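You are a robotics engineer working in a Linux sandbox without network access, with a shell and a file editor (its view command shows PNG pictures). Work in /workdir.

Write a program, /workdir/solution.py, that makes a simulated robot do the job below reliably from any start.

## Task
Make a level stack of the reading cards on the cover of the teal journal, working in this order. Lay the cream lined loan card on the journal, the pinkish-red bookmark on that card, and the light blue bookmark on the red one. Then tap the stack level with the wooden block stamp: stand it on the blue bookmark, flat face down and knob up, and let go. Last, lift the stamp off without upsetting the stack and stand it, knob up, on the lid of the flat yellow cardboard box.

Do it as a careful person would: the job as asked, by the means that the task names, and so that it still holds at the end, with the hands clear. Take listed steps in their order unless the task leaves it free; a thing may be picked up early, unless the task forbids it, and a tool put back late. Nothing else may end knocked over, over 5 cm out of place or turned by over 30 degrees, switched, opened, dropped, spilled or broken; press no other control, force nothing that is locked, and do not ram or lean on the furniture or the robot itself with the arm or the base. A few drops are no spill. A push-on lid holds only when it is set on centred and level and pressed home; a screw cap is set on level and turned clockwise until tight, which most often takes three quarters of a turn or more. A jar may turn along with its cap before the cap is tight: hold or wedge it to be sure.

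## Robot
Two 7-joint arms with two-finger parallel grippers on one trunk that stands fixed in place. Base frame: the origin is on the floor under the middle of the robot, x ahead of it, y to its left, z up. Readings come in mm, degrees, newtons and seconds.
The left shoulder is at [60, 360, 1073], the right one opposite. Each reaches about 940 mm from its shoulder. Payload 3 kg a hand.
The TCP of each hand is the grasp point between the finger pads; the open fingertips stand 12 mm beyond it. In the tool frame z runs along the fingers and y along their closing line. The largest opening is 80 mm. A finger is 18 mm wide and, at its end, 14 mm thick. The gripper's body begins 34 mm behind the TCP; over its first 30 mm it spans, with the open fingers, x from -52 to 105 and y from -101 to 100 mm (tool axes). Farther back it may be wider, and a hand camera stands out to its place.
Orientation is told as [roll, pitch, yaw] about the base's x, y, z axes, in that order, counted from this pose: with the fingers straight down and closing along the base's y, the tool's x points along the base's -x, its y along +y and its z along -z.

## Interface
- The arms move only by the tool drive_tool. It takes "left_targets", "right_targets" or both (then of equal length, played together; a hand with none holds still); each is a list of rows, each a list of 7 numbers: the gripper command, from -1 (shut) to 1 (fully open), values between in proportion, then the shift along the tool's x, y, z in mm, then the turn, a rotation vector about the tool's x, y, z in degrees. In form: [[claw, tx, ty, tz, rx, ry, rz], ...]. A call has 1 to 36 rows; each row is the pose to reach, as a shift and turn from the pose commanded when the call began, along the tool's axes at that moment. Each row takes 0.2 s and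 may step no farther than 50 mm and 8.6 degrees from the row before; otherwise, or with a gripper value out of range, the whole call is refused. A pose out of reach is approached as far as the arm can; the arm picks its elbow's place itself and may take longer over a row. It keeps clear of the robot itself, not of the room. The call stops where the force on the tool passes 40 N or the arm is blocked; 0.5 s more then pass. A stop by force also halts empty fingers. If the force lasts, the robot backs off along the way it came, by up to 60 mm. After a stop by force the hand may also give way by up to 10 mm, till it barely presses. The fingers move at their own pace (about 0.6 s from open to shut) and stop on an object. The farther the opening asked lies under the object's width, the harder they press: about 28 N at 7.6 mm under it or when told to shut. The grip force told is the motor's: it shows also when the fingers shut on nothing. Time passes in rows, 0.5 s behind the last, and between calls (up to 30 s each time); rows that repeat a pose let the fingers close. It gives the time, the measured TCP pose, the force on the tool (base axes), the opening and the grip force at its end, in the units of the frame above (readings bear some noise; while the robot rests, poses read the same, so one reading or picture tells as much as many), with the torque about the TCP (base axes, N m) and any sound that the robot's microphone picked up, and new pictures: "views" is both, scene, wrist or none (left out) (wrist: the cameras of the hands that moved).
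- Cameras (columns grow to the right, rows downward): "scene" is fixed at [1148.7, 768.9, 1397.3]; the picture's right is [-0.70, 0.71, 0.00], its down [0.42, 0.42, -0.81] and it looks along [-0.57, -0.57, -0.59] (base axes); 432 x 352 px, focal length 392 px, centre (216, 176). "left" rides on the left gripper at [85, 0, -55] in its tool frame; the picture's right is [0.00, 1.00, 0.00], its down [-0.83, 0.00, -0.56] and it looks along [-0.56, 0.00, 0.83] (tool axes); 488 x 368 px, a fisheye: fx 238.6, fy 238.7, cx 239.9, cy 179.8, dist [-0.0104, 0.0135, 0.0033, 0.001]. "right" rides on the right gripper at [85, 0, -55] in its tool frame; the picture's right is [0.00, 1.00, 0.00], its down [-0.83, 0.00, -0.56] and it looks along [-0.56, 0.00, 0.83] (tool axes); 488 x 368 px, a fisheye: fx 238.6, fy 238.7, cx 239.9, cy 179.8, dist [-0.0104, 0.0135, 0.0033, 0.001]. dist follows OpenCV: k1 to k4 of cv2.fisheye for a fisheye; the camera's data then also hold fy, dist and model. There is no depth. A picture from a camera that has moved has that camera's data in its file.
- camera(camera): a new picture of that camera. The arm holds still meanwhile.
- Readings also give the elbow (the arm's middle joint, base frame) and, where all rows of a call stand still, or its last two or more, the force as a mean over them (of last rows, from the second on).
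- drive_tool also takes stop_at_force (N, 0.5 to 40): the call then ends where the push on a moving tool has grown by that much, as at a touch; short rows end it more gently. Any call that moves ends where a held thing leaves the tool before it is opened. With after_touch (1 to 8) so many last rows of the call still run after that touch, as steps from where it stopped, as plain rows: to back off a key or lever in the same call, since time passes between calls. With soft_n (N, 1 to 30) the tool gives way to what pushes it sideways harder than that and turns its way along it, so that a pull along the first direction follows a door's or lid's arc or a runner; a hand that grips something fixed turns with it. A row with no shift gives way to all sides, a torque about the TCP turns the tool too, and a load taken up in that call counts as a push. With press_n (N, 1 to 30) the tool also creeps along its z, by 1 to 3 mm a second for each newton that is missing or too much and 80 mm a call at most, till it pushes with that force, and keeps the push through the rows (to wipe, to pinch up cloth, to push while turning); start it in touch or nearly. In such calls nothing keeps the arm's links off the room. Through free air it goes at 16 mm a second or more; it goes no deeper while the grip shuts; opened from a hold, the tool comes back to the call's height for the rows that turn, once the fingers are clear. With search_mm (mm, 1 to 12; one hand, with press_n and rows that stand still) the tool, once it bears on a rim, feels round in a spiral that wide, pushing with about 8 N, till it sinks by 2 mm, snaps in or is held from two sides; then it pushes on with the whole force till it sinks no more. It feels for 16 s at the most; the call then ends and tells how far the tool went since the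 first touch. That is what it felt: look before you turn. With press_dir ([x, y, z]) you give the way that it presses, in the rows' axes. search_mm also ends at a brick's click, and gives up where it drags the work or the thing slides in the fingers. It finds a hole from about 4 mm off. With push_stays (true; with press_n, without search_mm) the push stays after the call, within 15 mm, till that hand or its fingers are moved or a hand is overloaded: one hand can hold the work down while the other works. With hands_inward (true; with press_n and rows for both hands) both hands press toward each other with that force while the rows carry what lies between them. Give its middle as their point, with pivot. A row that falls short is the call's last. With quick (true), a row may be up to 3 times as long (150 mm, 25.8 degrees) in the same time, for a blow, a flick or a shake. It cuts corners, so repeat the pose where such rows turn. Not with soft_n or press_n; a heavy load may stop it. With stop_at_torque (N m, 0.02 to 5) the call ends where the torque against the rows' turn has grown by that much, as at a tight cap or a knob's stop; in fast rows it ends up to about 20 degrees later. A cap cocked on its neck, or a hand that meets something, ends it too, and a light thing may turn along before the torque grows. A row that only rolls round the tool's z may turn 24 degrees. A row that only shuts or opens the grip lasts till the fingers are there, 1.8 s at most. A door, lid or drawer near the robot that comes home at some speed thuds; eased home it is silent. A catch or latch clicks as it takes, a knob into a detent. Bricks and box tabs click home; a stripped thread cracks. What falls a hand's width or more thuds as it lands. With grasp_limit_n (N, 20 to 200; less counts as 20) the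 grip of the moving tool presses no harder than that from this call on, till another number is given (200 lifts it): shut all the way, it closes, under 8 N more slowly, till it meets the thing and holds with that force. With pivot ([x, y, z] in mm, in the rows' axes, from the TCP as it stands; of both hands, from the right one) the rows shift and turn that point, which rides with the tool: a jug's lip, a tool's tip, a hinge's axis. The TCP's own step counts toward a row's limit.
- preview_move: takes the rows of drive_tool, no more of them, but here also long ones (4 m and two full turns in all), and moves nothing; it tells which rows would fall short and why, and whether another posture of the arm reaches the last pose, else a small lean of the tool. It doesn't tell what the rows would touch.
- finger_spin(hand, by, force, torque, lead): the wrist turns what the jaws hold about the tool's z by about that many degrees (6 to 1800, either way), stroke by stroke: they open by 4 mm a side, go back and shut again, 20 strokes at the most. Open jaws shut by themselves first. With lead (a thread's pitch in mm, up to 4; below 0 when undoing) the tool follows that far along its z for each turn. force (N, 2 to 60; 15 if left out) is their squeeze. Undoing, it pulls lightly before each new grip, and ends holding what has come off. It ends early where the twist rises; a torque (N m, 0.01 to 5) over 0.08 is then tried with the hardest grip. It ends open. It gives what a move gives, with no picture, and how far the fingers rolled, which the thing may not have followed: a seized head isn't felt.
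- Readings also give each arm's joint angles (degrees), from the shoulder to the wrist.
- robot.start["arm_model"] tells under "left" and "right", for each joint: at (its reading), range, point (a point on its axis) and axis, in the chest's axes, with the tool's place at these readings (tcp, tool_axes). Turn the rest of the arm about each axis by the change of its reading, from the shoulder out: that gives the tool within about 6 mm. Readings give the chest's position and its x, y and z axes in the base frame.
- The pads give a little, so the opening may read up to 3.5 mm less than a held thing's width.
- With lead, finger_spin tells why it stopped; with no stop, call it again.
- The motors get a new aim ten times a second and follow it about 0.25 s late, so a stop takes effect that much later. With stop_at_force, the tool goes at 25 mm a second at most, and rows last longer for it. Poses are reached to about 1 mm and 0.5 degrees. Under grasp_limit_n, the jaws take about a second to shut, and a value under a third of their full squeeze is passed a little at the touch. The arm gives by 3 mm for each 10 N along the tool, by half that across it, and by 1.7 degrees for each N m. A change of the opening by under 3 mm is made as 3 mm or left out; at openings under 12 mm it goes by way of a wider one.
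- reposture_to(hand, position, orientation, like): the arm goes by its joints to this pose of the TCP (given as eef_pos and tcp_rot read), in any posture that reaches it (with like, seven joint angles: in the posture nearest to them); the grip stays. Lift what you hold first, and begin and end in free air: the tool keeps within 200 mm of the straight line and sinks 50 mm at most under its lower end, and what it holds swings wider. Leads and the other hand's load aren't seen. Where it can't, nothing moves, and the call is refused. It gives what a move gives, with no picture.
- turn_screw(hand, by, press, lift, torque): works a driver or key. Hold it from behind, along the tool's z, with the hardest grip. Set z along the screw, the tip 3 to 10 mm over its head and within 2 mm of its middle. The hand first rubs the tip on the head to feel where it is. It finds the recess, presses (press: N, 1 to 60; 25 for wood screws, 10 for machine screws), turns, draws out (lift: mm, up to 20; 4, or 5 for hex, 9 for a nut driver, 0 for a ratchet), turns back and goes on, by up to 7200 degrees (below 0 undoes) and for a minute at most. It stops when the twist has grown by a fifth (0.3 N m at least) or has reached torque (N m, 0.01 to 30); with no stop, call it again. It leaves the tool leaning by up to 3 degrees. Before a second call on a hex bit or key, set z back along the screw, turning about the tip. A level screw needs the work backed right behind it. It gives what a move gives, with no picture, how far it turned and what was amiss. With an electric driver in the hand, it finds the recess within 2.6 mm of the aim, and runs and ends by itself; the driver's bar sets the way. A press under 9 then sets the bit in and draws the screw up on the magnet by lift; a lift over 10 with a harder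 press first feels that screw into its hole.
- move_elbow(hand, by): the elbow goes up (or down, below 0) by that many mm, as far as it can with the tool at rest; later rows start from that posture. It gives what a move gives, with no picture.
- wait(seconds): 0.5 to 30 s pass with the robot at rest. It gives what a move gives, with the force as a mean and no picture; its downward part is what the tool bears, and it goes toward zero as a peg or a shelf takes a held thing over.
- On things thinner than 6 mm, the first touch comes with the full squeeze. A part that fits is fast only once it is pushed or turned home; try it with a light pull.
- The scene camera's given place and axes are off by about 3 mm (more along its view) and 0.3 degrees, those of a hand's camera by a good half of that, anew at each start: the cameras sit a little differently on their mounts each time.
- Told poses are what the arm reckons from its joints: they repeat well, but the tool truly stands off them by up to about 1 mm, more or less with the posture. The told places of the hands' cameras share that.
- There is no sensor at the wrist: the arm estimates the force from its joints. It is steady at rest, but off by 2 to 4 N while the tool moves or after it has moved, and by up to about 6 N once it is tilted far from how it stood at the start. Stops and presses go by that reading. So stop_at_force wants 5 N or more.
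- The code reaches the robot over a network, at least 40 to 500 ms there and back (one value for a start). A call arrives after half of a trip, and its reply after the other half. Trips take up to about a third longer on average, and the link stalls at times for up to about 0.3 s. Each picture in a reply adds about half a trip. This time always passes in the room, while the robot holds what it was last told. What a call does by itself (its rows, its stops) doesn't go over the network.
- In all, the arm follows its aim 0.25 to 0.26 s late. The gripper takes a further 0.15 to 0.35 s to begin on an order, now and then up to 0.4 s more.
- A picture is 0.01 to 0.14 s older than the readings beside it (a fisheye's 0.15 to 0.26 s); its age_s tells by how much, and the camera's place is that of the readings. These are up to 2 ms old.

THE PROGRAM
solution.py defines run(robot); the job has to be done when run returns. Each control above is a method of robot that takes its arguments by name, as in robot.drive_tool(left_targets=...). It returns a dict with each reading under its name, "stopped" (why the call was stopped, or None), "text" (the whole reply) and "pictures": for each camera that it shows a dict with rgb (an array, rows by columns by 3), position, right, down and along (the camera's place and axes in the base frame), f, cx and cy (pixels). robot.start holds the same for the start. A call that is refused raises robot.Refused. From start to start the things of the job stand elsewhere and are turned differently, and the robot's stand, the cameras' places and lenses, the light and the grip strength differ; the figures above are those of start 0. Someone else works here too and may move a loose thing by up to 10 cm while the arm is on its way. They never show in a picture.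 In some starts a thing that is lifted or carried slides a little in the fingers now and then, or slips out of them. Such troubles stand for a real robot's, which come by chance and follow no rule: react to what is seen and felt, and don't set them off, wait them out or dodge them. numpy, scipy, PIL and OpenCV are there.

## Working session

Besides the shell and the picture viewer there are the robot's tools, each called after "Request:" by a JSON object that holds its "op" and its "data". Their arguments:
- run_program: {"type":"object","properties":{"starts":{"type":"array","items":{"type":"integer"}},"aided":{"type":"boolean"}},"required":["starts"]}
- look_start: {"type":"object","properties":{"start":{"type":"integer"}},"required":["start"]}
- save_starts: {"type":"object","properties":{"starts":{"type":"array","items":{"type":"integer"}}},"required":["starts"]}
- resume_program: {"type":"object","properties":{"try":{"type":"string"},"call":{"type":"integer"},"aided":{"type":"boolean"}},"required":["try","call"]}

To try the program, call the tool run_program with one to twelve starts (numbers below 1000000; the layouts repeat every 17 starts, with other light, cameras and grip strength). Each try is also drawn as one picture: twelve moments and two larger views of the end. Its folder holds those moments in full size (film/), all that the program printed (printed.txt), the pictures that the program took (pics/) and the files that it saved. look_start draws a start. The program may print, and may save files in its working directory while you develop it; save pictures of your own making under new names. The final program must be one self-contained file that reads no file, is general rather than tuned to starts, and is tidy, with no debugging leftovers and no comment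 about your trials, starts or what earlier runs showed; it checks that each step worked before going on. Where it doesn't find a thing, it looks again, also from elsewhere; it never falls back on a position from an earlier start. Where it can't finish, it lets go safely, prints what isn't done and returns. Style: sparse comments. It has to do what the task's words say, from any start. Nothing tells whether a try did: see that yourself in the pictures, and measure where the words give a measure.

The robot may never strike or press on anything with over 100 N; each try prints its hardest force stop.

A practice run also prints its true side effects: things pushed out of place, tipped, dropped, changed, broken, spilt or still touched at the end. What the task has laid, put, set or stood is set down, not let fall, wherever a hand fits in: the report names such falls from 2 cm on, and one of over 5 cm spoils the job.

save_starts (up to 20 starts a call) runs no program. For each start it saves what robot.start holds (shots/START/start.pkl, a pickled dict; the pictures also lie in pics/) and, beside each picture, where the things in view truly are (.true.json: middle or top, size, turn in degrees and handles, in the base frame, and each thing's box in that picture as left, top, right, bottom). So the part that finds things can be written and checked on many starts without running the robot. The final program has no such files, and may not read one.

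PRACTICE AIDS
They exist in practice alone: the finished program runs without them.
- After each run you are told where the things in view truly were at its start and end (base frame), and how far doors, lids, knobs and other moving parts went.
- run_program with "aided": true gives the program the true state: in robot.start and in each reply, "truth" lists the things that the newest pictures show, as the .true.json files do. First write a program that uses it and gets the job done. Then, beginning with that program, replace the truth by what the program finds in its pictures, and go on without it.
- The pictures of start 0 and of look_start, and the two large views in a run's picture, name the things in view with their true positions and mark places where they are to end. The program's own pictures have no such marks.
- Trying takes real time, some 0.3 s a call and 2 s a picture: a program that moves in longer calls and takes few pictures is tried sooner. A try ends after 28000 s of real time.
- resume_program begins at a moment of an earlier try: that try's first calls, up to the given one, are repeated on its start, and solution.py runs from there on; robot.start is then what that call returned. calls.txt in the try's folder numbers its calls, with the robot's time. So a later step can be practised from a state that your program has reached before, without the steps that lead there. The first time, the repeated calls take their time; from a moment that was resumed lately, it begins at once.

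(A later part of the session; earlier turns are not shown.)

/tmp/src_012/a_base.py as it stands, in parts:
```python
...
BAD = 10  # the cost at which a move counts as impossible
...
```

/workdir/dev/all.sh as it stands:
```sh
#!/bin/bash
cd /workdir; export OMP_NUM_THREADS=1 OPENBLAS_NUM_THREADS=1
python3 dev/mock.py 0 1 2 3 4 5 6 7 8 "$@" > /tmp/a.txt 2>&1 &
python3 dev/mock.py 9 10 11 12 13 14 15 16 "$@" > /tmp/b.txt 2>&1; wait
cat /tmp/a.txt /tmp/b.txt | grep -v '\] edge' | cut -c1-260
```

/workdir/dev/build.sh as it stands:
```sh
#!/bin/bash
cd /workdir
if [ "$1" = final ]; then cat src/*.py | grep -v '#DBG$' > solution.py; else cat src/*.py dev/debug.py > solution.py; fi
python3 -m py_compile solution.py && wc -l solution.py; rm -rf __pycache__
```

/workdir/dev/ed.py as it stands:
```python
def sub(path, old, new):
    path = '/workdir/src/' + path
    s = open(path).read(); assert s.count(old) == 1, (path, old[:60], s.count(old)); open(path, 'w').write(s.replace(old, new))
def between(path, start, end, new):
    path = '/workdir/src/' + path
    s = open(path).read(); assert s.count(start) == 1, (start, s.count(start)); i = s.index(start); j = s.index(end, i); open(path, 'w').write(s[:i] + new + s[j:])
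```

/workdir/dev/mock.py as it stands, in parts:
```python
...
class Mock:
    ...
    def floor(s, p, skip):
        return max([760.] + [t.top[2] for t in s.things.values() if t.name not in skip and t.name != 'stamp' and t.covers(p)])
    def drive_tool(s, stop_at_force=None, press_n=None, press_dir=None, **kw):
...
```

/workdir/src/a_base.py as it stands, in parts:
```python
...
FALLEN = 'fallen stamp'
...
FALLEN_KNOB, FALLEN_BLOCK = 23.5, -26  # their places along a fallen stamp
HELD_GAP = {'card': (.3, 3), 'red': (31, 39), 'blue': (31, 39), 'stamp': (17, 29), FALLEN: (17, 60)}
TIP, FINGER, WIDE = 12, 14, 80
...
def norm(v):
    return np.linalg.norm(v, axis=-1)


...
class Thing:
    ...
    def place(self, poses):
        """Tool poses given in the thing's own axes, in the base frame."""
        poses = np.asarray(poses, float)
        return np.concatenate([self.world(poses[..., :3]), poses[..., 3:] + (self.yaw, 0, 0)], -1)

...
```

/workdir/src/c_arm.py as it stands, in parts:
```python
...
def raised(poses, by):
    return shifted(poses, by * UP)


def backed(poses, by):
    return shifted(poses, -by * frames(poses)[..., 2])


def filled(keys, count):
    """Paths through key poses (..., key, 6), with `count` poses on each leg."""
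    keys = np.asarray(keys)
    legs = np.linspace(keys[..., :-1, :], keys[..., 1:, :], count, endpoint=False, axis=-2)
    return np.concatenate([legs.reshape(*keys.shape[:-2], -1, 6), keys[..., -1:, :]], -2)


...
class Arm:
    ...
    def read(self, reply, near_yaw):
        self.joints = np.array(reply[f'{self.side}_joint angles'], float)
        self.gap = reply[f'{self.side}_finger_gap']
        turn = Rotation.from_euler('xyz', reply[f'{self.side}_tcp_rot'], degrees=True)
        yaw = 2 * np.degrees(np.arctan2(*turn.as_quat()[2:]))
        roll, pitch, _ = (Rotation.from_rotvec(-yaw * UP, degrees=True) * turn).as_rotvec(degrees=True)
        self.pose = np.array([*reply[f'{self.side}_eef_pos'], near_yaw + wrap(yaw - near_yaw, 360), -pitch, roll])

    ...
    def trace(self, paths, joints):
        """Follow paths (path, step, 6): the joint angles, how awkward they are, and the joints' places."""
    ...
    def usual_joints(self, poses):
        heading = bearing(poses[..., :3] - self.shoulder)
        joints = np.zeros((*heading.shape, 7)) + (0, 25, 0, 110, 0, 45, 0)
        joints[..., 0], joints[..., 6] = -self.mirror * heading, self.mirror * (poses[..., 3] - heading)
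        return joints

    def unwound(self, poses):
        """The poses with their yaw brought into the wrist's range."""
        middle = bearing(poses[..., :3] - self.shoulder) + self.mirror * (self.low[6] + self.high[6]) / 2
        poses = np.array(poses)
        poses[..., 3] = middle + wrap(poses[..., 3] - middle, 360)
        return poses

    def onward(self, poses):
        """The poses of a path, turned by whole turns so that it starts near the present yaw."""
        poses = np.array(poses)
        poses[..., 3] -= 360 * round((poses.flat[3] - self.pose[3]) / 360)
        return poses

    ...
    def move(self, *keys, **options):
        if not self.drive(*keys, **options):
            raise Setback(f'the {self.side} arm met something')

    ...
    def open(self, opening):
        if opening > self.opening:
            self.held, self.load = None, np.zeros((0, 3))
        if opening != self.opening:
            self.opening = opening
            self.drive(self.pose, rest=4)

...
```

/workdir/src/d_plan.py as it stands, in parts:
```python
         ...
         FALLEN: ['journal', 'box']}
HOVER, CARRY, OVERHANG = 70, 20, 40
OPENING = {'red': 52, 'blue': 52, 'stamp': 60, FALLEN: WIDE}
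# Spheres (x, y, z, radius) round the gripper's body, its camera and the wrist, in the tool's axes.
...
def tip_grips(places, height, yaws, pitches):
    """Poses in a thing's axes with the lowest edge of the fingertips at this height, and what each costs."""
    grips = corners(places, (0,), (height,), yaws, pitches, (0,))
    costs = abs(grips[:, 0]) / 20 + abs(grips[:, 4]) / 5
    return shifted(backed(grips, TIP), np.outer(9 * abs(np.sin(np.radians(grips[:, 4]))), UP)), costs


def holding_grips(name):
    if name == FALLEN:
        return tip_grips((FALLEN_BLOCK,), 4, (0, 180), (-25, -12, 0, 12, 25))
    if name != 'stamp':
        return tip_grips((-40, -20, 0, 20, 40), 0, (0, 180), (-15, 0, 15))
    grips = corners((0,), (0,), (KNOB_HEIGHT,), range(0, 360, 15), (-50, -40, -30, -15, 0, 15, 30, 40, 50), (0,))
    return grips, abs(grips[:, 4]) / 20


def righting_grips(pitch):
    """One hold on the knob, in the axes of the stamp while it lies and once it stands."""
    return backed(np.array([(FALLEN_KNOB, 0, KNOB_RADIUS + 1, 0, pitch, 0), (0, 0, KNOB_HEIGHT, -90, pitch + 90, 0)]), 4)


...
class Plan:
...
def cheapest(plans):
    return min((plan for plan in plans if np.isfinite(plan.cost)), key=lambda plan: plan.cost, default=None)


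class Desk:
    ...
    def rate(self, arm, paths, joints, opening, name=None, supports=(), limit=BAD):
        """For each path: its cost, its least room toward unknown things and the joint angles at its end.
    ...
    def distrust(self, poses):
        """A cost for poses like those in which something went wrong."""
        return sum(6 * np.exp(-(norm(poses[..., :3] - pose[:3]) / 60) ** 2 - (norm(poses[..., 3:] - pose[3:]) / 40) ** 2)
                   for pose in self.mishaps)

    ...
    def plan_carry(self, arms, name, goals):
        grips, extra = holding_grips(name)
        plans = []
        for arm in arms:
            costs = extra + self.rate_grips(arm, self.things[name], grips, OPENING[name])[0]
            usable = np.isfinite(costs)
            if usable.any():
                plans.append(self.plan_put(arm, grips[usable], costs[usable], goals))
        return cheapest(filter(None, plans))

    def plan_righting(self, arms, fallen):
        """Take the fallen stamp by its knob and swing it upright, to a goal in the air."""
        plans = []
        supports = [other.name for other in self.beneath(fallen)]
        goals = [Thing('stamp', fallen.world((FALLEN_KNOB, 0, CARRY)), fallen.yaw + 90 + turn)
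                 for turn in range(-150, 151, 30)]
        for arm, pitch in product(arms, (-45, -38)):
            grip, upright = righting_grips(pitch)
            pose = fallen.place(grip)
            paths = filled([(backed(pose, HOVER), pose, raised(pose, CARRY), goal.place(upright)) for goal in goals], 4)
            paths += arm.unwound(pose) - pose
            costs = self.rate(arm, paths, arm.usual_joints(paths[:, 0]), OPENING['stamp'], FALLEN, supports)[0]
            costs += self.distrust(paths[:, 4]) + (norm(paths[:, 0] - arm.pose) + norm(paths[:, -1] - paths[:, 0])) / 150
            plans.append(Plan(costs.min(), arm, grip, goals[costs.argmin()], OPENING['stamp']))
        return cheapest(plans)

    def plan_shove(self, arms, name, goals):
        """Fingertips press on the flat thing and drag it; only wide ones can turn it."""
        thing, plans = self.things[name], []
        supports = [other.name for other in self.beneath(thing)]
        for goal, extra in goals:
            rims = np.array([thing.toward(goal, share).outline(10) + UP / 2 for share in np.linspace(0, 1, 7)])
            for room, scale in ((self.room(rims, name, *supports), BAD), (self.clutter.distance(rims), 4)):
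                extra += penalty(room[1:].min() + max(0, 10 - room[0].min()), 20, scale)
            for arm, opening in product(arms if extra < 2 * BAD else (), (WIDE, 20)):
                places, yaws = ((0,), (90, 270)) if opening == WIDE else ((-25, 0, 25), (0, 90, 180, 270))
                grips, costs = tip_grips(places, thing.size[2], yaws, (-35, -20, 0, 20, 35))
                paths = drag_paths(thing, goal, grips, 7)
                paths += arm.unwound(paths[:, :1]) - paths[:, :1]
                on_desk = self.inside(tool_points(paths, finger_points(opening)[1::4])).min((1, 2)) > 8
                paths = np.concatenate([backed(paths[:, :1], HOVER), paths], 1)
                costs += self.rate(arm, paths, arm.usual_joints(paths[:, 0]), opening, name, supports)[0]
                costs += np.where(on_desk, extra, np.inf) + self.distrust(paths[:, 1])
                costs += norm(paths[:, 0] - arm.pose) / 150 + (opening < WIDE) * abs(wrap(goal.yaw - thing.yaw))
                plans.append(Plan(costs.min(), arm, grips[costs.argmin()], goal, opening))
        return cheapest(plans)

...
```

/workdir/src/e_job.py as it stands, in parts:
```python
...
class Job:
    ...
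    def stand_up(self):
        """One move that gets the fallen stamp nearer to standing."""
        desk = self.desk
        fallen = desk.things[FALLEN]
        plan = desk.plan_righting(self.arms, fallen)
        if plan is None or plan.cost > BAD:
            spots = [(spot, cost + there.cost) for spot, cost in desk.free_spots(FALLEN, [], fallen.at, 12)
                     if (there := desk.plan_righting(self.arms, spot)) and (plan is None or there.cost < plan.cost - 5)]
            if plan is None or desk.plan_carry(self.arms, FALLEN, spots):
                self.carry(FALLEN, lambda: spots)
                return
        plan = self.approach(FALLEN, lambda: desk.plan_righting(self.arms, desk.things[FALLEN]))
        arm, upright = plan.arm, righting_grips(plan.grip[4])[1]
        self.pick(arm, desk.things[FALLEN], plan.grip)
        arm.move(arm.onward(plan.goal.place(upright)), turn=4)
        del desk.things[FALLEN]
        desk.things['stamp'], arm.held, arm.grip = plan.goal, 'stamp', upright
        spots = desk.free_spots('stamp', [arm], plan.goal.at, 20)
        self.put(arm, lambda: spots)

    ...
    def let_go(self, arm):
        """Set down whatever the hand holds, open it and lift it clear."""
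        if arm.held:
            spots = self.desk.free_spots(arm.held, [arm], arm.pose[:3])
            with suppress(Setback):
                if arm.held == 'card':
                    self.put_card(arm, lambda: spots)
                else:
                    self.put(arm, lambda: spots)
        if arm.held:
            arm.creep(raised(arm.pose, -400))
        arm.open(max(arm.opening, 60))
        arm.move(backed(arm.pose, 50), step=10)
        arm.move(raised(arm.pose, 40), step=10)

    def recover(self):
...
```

```bash
cd /workdir && cat > /tmp/e.py <<'E'
import sys; sys.path.insert(0,'dev')
from ed import *
between('d_plan.py', "        for arm, pitch in product(arms, (-45, -38)):", "    def plan_shove", '''        for arm in arms:
            for pitch in arm.grip[4:5] if arm.held else (-45, -38):
                grip, upright = righting_grips(pitch)
                pose = fallen.place(grip)
                lead = [] if arm.held else [backed(pose, HOVER), pose]
                paths = filled([(*lead, raised(pose, CARRY), goal.place(upright)) for goal in goals], 6)
                paths += (arm.onward(pose) if arm.held else arm.unwound(pose)) - pose
                joints, limit = (arm.joints, np.inf) if arm.held else (arm.usual_joints(paths[:, 0]), BAD)
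                costs = self.rate(arm, paths, joints, KNOB_OPENING, FALLEN, supports, limit)[0]
                costs += (norm(paths[:, 0] - arm.pose) + norm(paths[:, -1] - paths[:, 0])) / 150
                plans.append(Plan(costs.min() + self.distrust(paths[0, 6]), arm, grip, goals[costs.argmin()], KNOB_OPENING))
        return cheapest(plans)

''')
sub('d_plan.py', "HOVER, CARRY, OVERHANG = 70, 20, 40", "HOVER, CARRY, OVERHANG, KNOB_OPENING = 70, 20, 40, 46")
sub('e_job.py', """        arm.move(arm.onward(plan.goal.place(upright)), turn=4)
        del desk.things[FALLEN]
""", """        plan = desk.plan_righting([arm], desk.things.pop(FALLEN))
        arm.move(arm.onward(plan.goal.place(upright)), turn=4)
""")
E
python3 /tmp/e.py; grep -n "def stand_up" -A22 src/e_job.py
```

```text
265:    def stand_up(self):
266-        """One move that gets the fallen stamp nearer to standing."""
267-        desk = self.desk
268-        fallen = desk.things[FALLEN]
269-        plan = desk.plan_righting(self.arms, fallen)
270-        if plan is None or plan.cost > BAD:
271-            spots = [(spot, cost + there.cost) for spot, cost in desk.free_spots(FALLEN, [], fallen.at, 12)
272-                     if (there := desk.plan_righting(self.arms, spot)) and (plan is None or there.cost < plan.cost - 5)]
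273-            if plan is None or desk.plan_carry(self.arms, FALLEN, spots):
274-                self.carry(FALLEN, lambda: spots)
275-                return
276-        plan = self.approach(FALLEN, lambda: desk.plan_righting(self.arms, desk.things[FALLEN]))
277-        arm, upright = plan.arm, righting_grips(plan.grip[4])[1]
278-        self.pick(arm, desk.things[FALLEN], plan.grip)
279-        plan = desk.plan_righting([arm], desk.things.pop(FALLEN))
280-        arm.move(arm.onward(plan.goal.place(upright)), turn=4)
281-        desk.things['stamp'], arm.held, arm.grip = plan.goal, 'stamp', upright
282-        spots = desk.free_spots('stamp', [arm], plan.goal.at, 20)
283-        self.put(arm, lambda: spots)
284-
285-    # ------------------------------------------------------------ the card
286-
287-    def bring_card(self):
```

```bash
cd /workdir && cat > /tmp/e.py <<'E'
import sys; sys.path.insert(0,'dev')
from ed import *
sub('d_plan.py', "HOVER, CARRY, OVERHANG, KNOB_OPENING = 70, 20, 40, 46", "HOVER, CARRY, OVERHANG = 70, 20, 40")
s=open('src/d_plan.py').read().replace('KNOB_OPENING','OPENING[FALLEN]').replace("FALLEN: WIDE}","FALLEN: 42}"); open('src/d_plan.py','w').write(s)
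sub('d_plan.py', "tip_grips((FALLEN_BLOCK,), 4, (0, 180), (-25, -12, 0, 12, 25))", "tip_grips((FALLEN_KNOB,), 3, (-35, 0, 35, 145, 180, 215), (-25, -12, 0, 12, 25))")
sub('a_base.py', "FALLEN: (17, 60)", "FALLEN: (17, 29)")
sub('e_job.py', """        plan = desk.plan_righting([arm], desk.things.pop(FALLEN))
        arm.move(arm.onward(plan.goal.place(upright)), turn=4)
""", """        plan = desk.plan_righting([arm], desk.things[FALLEN])
        arm.move(arm.onward(plan.goal.place(upright)), turn=4)
        del desk.things[FALLEN]
""")
E
python3 /tmp/e.py; dev/all.sh -s 1 | cut -c1-250
```

```text
0 calls 455 pics 132 sim 717s cpu 43s margin 11 | caL1 caL1 reL2 blL9 stL9 faL8 faL17 faL21 faL19 faL24 faL27 faL28 faL30 faL31 faL35 faL36 | ['lay [0.] [675. 191. 777.] -47'] Setback: the fingers met something beside the stamp Setback: the fingers m
1 calls 451 pics 132 sim 728s cpu 43s margin 10 | caL1 caL1 reL2 reR10 blR2 stL10 faL23 faL21 faL21 faL23 faL26 faL27 faL27 faL27 faL31 faL38 | ['lay [0.] [599.  62. 777.] -65'] Setback: the fingers met something beside the stamp Setback: the fingers
2 calls 452 pics 131 sim 742s cpu 38s margin 18 | caL1 caL1 caL4 reL8 blR8 stR3 faL19 faL20 faL21 faL21 faR22 faL23 faL26 faR27 faL27 faL27 | ['lay [1.8] [583.  39. 777.] -77'] Setback: the fingers met something beside the stamp Setback: the fingers 
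3 calls 451 pics 133 sim 714s cpu 46s margin 10 | caL1 reL2 blL4 stL5 stR6 faR20 faR22 faR25 faR26 faR30 faR32 faR35 faR39 faR38 faL39 faR43 | ['lay [0.] [680. -43. 777.] -97'] Setback: the fingers met something beside the stamp Setback: the fingers 
4 calls 439 pics 132 sim 701s cpu 44s margin 15 | caL1 caL1 reL14 blL7 stL2 faL16 faL18 faL18 faL21 faL23 faL24 faL24 faL26 faL27 faL28 faL30 | ['lay [0.] [645. 172. 777.] -93'] Setback: the fingers met something beside the stamp Setback: the fingers
5 calls 446 pics 132 sim 692s cpu 35s margin 15 | caL1 caL1 reL2 blL3 blR11 stL8 faL7 faL14 faL16 faL16 faL20 faL20 faL23 faL24 faL26 faL28 | ['lay [0.] [577. 189. 777.] -85'] Setback: the fingers met something beside the stamp Setback: the fingers m
6 calls 443 pics 132 sim 738s cpu 46s margin 9 | caL1 caL1 reL3 blL3 stL9 faL5 faL15 faL15 faL16 faL16 faR20 faL20 faL22 faL22 faR24 faL24 | ['lay [0.] [785.  86. 777.] 2'] Setback: the fingers met something beside the stamp Setback: the fingers met 
7 calls 173 pics 38 sim 302s cpu 11s margin 17 | caL1 caL1 reL2 blL6 blL10 stL3 stR9 | ['lay [0.] [633. 194. 777.] -98']
8 calls 457 pics 132 sim 761s cpu 40s margin 20 | caL1 caL1 reL2 blR12 stR6 stR4 faL9 faL16 faL16 faR16 faL18 faL20 faR20 faL23 faL24 faR24 | ['lay [0.2] [660. 182. 777.] 4'] Setback: the fingers met something beside the stamp Setback: the fingers me
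9 calls 472 pics 135 sim 766s cpu 44s margin 12 | caL1 caL2 reL4 blR8 stL8 stR6 faR8 faR14 faR15 faR17 faR20 faL20 faR21 faR24 faL25 faR25 faL26 | ['lay [0.] [692. -30. 777.] -116'] Setback: the fingers met something beside the stamp Setback: the fin
10 calls 171 pics 38 sim 284s cpu 10s margin 17 | caL1 caL1 reL2 reR10 blR3 stR6 stR4 | ['lay [0.] [615. 172. 777.] -122']
11 calls 450 pics 132 sim 738s cpu 41s margin 7 | caL1 caL1 reL2 blL3 stL1 faL15 faL18 faL19 faL21 faL22 faR24 faL24 faL26 faL28 faL28 faL29 | ['lay [0.4] [643. 249. 777.] 16'] Setback: the fingers met something beside the stamp Setback: the fingers 
12 calls 138 pics 28 sim 246s cpu 9s margin 16 | caL1 caL1 reR3 blR4 stL8 stL6 | ['lay [0.3] [695. 105. 777.] -17']
13 calls 456 pics 134 sim 745s cpu 46s margin 8 | caL1 caL2 caL1 reL2 blL8 stL1 faL5 faL16 faL17 faR18 faR18 faL18 faL22 faL23 faR24 faL24 faL25 | ['lay [0.] [615. 195. 777.] -82'] Setback: the fingers met something beside the stamp Setback: the fing
14 calls 458 pics 135 sim 709s cpu 43s margin 3 | caL1 caL1 caL0 reL4 blL18 blL10 stL2 faL22 faL25 faL28 faL32 faL31 faL35 faL41 faL40 faL43 faL44 | ['lay [3.] [651. 279. 777.] -104'] Setback: the fingers met something beside the stamp Setback: the f
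15 calls 469 pics 134 sim 770s cpu 36s margin 10 | caL1 caL0 caL3 reL2 blL7 blL8 stL2 stR11 faL16 faR17 faL17 faL17 faL20 faL20 faR21 faR24 faL26 | ['lay [0.4] [649. 193. 777.] 0'] Setback: the fingers met something beside the stamp Setback: the fing
16 calls 452 pics 132 sim 734s cpu 39s margin 13 | caL1 caL1 reL3 blL3 stR13 faR6 faL16 faL16 faR19 faL19 faL20 faR24 faL24 faL25 faL26 faR27 | ['lay [1.4] [653. 242. 777.] -143'] Setback: the fingers met something beside the stamp Setback: the finge
```

```bash
cd /workdir && sed -i "s/and t.name != 'stamp' and t.covers(p)/and t.name not in STAMPS and t.covers(p)/" dev/mock.py && dev/all.sh -s 1 | cut -c1-230
```

```text
0 calls 417 pics 99 sim 719s cpu 30s margin 12 | caL1 caL1 reL2 blL9 stL9 faL8 UPR0 stL3 faL12 faL1 UPR0 stL2 faL11 faL2 UPR0 faL10 faL2 UPR0 stL3 stL6 faL6 UPR0 stL5 | ['lay [0.] [675. 191. 777.] -47']
1 calls 206 pics 44 sim 353s cpu 15s margin 11 | caL1 caL1 reL2 blL2 stL4 stR9 faR15 faR2 UPR0 stR4 | ['lay [0.] [597.  61. 777.] -65']
2 calls 340 pics 122 sim 497s cpu 33s margin 22 | caL1 caL1 reR2 reL10 blR8 stR3 | ['lay [2.2] [582.  39. 777.] -78'] Setback: there is no way to handle the fallen stamp Setback: there is no way to handle the fallen stamp Setback:
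3 calls 294 pics 68 sim 506s cpu 18s margin 19 | caL1 reL2 blL5 stL5 stR6 faR9 UPR0 stR2 faR13 faR2 UPR0 stR2 faR4 UPR0 stR2 | ['lay [0.] [680. -44. 777.] -98']
4 calls 205 pics 44 sim 367s cpu 14s margin 18 | caL1 caL1 reL15 blL7 stL2 faL28 faL6 UPR0 stL2 stR8 | ['lay [0.] [645. 172. 777.] -92']
5 calls 357 pics 83 sim 626s cpu 24s margin 4 | caL1 caL1 reL2 reL10 blL7 stL4 faL20 faL3 UPR0 stL2 stR10 faR16 faR3 UPR0 stR5 faR5 UPR0 stR5 | ['lay [0.] [577. 189. 777.] -85']
6 calls 227 pics 51 sim 399s cpu 11s margin 5 | caL1 caL1 reL3 reL10 blL3 stL8 stR10 faR5 UPR0 stR2 | ['lay [0.] [784.  86. 777.] 2']
7 calls 390 pics 131 sim 588s cpu 38s margin 4 | caL1 caL1 reL2 blL5 stL3 faL17 faL4 UPR0 stL2 stR9 | ['lay [0.] [633. 192. 777.] -98'] Setback: there is no way to handle the fallen stamp Setback: there is no way to handle the fal
8 calls 389 pics 90 sim 679s cpu 29s margin 8 | caL1 caL1 reL2 blL7 stL2 stR9 faR15 faR2 UPR0 stR2 faR7 UPR0 stR2 faR13 faR2 UPR0 stR2 faR13 faR1 UPR0 stR2 | ['lay [0.2] [661. 181. 777.] 4']
9 calls 211 pics 48 sim 381s cpu 14s margin 0 | caL1 caL2 reL4 blR8 stL8 stR6 faR8 UPR0 stR6 | ['lay [0.] [692. -30. 777.] -116'] Setback: the right arm has no way to go
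10 calls 629 pics 154 sim 1088s cpu 49s margin 11 | caL1 caL1 caL20 caL0 caL1 reL2 blR9 stR6 faL16 faL4 UPR0 faL12 faL1 UPR0 stL2 faL16 faL2 UPR0 stL3 faL11 faL2 UPR0 stL3 faL11 faL6 UPR0 stL3 faL16 faL1 UPR0 faL3 UPR0 stL3 stR8 |
11 calls 333 pics 65 sim 536s cpu 21s margin 2 | caL1 caL1 reL2 blL3 stL1 faL5 UPR0 stL2 stL7 faL5 UPR0 stL6 faR14 faR2 UPR0 | ['lay [0.3] [647. 249. 777.] 16'] Setback: the right arm met something Setback: the right arm met somet
12 calls 495 pics 122 sim 846s cpu 32s margin 12 | caL1 caL1 caL4 reL3 blR12 blL18 blL2 stL8 faL18 faL1 UPR0 stL3 faL12 faL3 UPR0 stL3 faL14 faL3 UPR0 stL3 stL6 faR11 faR1 UPR0 stR2 | ['lay [0.3] [696. 106. 777.] -17'] Setback: th
13 calls 214 pics 46 sim 363s cpu 18s margin 8 | caL1 caL2 caL1 reL2 blL8 stL1 faL19 faR6 UPR0 stR3 stR4 | ['lay [0.] [614. 194. 777.] -82']
14 calls 379 pics 88 sim 651s cpu 25s margin 4 | caL1 caL1 caL0 reL4 blL18 blL7 stL2 faL14 faL1 UPR0 stL2 stL4 faL14 faL3 UPR0 stL3 faL25 faL4 UPR0 stL3 | ['lay [3.] [650. 279. 777.] -103']
15 calls 362 pics 87 sim 649s cpu 21s margin 0 | caL1 caL0 reL2 blL7 stL2 stR10 faR6 UPR0 faL6 UPR0 stR10 faR9 UPR0 stR9 faR13 faR1 UPR0 stR3 | ['lay [0.5] [648. 194. 777.] -1'] Setback: the right arm has no way to go
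16 calls 256 pics 58 sim 441s cpu 17s margin 11 | caL1 caL2 reL3 blL3 stL13 stL6 faR5 UPR0 stR2 faR16 faR4 UPR0 stR2 | ['lay [1.1] [652. 241. 777.] -143']
```

```bash
cd /workdir && for n in 2 7; do grep -E 'fell' dev/mock/$n.txt | tail -1; done; grep -n -m1 -B14 -A22 'met something' dev/mock/11.txt | cut -c1-190; grep -n -m1 -B8 -A10 'no way to go' dev/mock/9.txt | cut -c1-190;  grep -n -m1 -B8 -A4 'Setback: the.* [^s][a-z]* [a-z]*$' dev/mock/12.txt | cut -c1-190 | tail -1; grep Setback dev/mock/12.txt | sort | uniq -c
```

```text
fell Thing(name='fallen stamp', at=array([674.51775971,  30.33512682, 760.        ]), yaw=281.31756257832086)
fell Thing(name='fallen stamp', at=array([628.28049858,  83.25265757, 760.        ]), yaw=352.62907443804795)
343-[272 467s] r 1  [609.1 -89.  820.2  92.5 -38.    0. ] gap 42.0 F [0 0 0] q [  5  51  38  92 -59  84 -27] 
344-[273 470s] r 11 {'stop_at_force': 6} [ 610.6 -122.9  776.9   92.5  -38.    -0. ] gap 42.0 F [0 0 0] q [  3  53  36  95 -62  79 -25] 
345-[274 472s] r 5  [ 610.6 -122.9  776.9   92.5  -38.    -0. ] gap 24.4 F [0 0 0] q [  3  53  36  95 -62  79 -25] 
346-[275 473s] r 4  [ 610.6 -122.9  801.9   92.5  -38.    -0. ] gap 24.4 F [0 0 0] q [  2  50  37  96 -60  80 -27] 
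347-[276 478s] r 22  [ 611.4 -122.7  822.   167.5    7.    -0. ] gap 24.4 F [0 0 0] q [ -31   55   59  108  -52   58 -115] 
348-[0 0s] plan UP right 0
349-stop_at_force
350-[277 483s] r 22  [ 612.1 -122.5  842.2  242.5   52.     0. ] gap 24.4 F [0 0 0] q [   4   69   51   64  -60  119 -191] 
351-[277 483s] route 150 [[612.0, -123.0, 842.0, 243.0], [551.0, -12.0, 842.0, 168.0], [609.0, -121.0, 842.0, 93.0]] 26.3 72.0
352-fell Thing(name='fallen stamp', at=array([ 595.38470923, -201.16577306,  760.        ]), yaw=135.74681065386508)
353-[278 485s] r 15  [ 602.7 -105.5  842.2  231.    52.     0. ] gap 0.0 F [0 0 0] q [   7   73   51   55  -54  123 -183] left the tool
354-Setback: the stamp slipped from the fingers
355-[279 486s] r 5  [ 602.7 -105.5  842.2  231.    52.     0. ] gap 60.0 F [0 0 0] q [   7   73   51   55  -54  123 -183] 
356-[280 488s] r 5  [622.5 -81.  866.8 231.   52.    0. ] gap 60.0 F [0 0 0] q [  31   77    9   25  -26  128 -201] out of reach
357:Setback: the right arm met something
358-[281 489s] r 5  [622.5 -81.  866.8 231.   52.    0. ] gap 60.0 F [0 0 0] q [  36   77  -13   26   -7  126 -205] out of reach
359-Setback: the right arm met something
360-[282 490s] r 5  [622.5 -81.  866.8 231.   52.    0. ] gap 60.0 F [0 0 0] q [  41   68  -20   45   -2  117 -206] out of reach
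361-Setback: the right arm met something
362-[283 491s] r 5  [622.5 -81.  866.8 231.   52.    0. ] gap 60.0 F [0 0 0] q [  39   77  -21   28    0  125 -207] out of reach
363-Setback: the right arm met something
364-[284 492s] r 5  [627.4 -74.8 872.9 231.   52.    0. ] gap 60.0 F [0 0 0] q [  38   80  -22   21    1  129 -207] out of reach
365-Setback: the right arm met something
366-[285 493s] r 5  [627.4 -74.8 872.9 231.   52.    0. ] gap 60.0 F [0 0 0] q [  38   80  -22   21    1  129 -207] out of reach
367-Setback: the right arm met something
368-[286 494s] r 5  [627.4 -74.8 872.9 231.   52.    0. ] gap 60.0 F [0 0 0] q [  38   80  -22   21    1  129 -207] out of reach
369-Setback: the right arm met something
370-[287 495s] r 5  [627.4 -74.8 872.9 231.   52.    0. ] gap 60.0 F [0 0 0] q [  38   80  -22   21    1  129 -207] out of reach
371-Setback: the right arm met something
372-[288 495s] r 5  [627.4 -74.8 872.9 231.   52.    0. ] gap 60.0 F [0 0 0] q [  38   80  -22   21    1  129 -207] out of reach
373-Setback: the right arm met something
374-[289 496s] r 5  [627.4 -74.8 872.9 231.   52.    0. ] gap 60.0 F [0 0 0] q [  38   80  -22   21    1  129 -207] out of reach
375-Setback: the right arm met something
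376-[290 497s] r 5  [627.4 -74.8 872.9 231.   52.    0. ] gap 60.0 F [0 0 0] q [  38   80  -22   21    1  129 -207] out of reach
377-Setback: the right arm met something
378-[291 498s] r 5  [627.4 -74.8 872.9 231.   52.    0. ] gap 60.0 F [0 0 0] q [  38   80  -22   21    1  129 -207] out of reach
379-Setback: the right arm met something
201-[160 279s] r 1  [ 645.  -210.1  815.4  -68.8  -45.     0. ] gap 42.0 F [0 0 0] q [-22  45  29 104  27  55  52] 
202-[161 282s] r 11 {'stop_at_force': 6} [ 630.9 -173.8  776.5  -68.8  -45.    -0. ] gap 42.0 F [0 0 0] q [-19  48  30 105  28  49  51] 
203-[162 284s] r 5  [ 630.9 -173.8  776.5  -68.8  -45.    -0. ] gap 24.4 F [0 0 0] q [-19  48  30 105  28  49  51] 
204-[163 285s] r 4  [ 630.9 -173.8  801.5  -68.8  -45.    -0. ] gap 24.4 F [0 0 0] q [-20  45  31 106  29  50  52] 
205-[164 290s] r 19  [ 629.5 -173.6  822.    -8.8   -0.    -0. ] gap 24.4 F [0 0 0] q [ -1  32  19 116 -18  35  39] 
206-[0 0s] plan UP right 0
207-stop_at_force
208-[165 294s] r 19  [ 628.1 -173.4  842.5   51.2   45.     0. ] gap 24.4 F [0 0 0] q [-18  41  19 123 -69 -26  16] 
209:Setback: the right arm has no way to go
210-[166 296s] r 21 {'stop_at_force': 6} [ 628.1 -173.4  822.6   51.2   45.     0. ] gap 24.4 F [0 0 0] q [-14  44  16 123 -64 -28  11] touch
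211-[167 297s] r 20 {'stop_at_force': 6} [ 628.1 -173.4  822.6   51.2   45.     0. ] gap 24.4 F [0 0 0] q [-14  44  16 123 -64 -28  11] touch
212-[168 299s] r 5  [ 628.1 -173.4  822.6   51.2   45.     0. ] gap 60.0 F [0 0 0] q [-15  43  17 123 -65 -28  12] 
213-[169 300s] r 5  [ 606.  -200.9  858.    51.2   45.     0. ] gap 60.0 F [0 0 0] q [-21  36  19 129 -73 -28  18] 
214-[170 302s] r 5  [ 606.  -200.9  898.    51.2   45.     0. ] gap 60.0 F [0 0 0] q [-24  31  22 126 -87 -26  33] 
215-[170 302s] route 600 [[606.0, -201.0, 898.0, 51.0], [478.0, -91.0, 954.0, 51.0], [470.0, -201.0, 1010.0, 51.0]] 51.8 166.0
216-[171 305s] r 13  [ 472.  -173.4  996.    51.2   45.     0. ] gap 60.0 F [0 0 0] q [-24  -3  19 149 -95 -33  51] out of reach
217-[171 305s] right reposture [ 450.  -173.4 1010.     0.    -0.     0. ] [ 26. -15.  -0. 145.   0.  50.  26.] like [ 26. -15.  -0. 145.   0.  50.  26.] None
218-[171 305s] route 1 [[450.0, -173.0, 1010.0, 0.0], [435.0, -372.0, 1035.0, 0.0], [420.0, -570.0, 1060.0, 0.0]] 2.0 183.0
219-[172 313s] r 15  [ 420. -570. 1060.    0.   -0.    0.] gap 60.0 F [0 0 0] q [  4 -26 -32 143 -16  60 -18] 
72-[58 103s] route 4 [[585.0, 172.0, 925.0, -101.0], [527.0, 172.0, 967.0, -101.0], [470.0, 172.0, 1010.0, -101.0]] 1.6 268.0
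      1 Setback: the blue slipped from the fingers
      1 Setback: the blue was not felt to arrive
      1 Setback: the card slipped from the fingers
      4 Setback: the stamp slipped from the fingers
```

```bash
cd /workdir && cat > /tmp/e.py <<'E'
import sys; sys.path.insert(0,'dev')
from ed import *
sub('d_plan.py', """                joints, limit = (arm.joints, np.inf) if arm.held else (arm.usual_joints(paths[:, 0]), BAD)
                costs = self.rate(arm, paths, joints, OPENING[FALLEN], FALLEN, supports, limit)[0]
""", """                joints = arm.trace(filled([(arm.pose, paths[0, 0])], 12), arm.joints)[0][0, -1]
                costs = self.rate(arm, paths, joints, OPENING[FALLEN], FALLEN, supports, np.inf if arm.held else BAD)[0]
""")
sub('e_job.py', """        arm.move(backed(arm.pose, 50), step=10)
        arm.move(raised(arm.pose, 40), step=10)
""", """        for away in (backed, raised):
            with suppress(Setback):
                arm.move(away(arm.pose, 50), step=10)
""")
E
python3 /tmp/e.py; dev/all.sh -s 1 | sed 's/|[^|]*|/|/' | cut -c1-200; dev/build.sh
```

```text
0 calls 539 pics 130 sim 920s cpu 41s margin 12 | ['lay [0.] [675. 191. 777.] -47']
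1 calls 248 pics 55 sim 435s cpu 19s margin 6 | ['lay [0.] [598.  62. 777.] -66']
2 calls 180 pics 39 sim 320s cpu 11s margin 22 | ['lay [2.2] [582.  39. 777.] -78']
3 calls 321 pics 74 sim 544s cpu 24s margin 12 | ['lay [0.] [681. -44. 777.] -97']
4 calls 232 pics 52 sim 412s cpu 15s margin 16 | ['lay [0.] [646. 171. 777.] -93']
5 calls 208 pics 48 sim 351s cpu 9s margin 15 | ['lay [0.] [576. 189. 777.] -85']
6 calls 321 pics 121 sim 456s cpu 43s margin 16 | ['lay [0.] [784.  88. 777.] 1'] Setback: there is no way to handle the fallen stamp Setback: there is no way to handle the fallen stamp Setback: there
7 calls 368 pics 128 sim 542s cpu 47s margin 17 | ['lay [0.] [630. 194. 777.] -98'] Setback: there is no way to handle the fallen stamp Setback: there is no way to handle the fallen stamp Setback: the
8 calls 210 pics 44 sim 385s cpu 17s margin 20 | ['lay [0.2] [661. 181. 777.] 3']
9 calls 390 pics 90 sim 676s cpu 29s margin 14 | ['lay [0.] [692. -30. 777.] -116']
10 calls 171 pics 38 sim 284s cpu 9s margin 17 | ['lay [0.] [615. 172. 777.] -122']
11 calls 392 pics 94 sim 693s cpu 29s margin 11 | ['lay [0.4] [643. 249. 777.] 16']
12 calls 269 pics 60 sim 465s cpu 19s margin 16 | ['lay [0.3] [696. 105. 777.] -17']
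13 calls 283 pics 66 sim 471s cpu 20s margin 9 | ['lay [0.] [617. 192. 777.] -81']
14 calls 227 pics 53 sim 384s cpu 11s margin 7 | ['lay [3.] [650. 278. 777.] -104']
15 calls 167 pics 37 sim 299s cpu 8s margin 18 | ['lay [0.4] [648. 194. 777.] 0']
16 calls 204 pics 44 sim 357s cpu 14s margin 23 | ['lay [1.7] [653. 242. 777.] -144']
1512 solution.py
```

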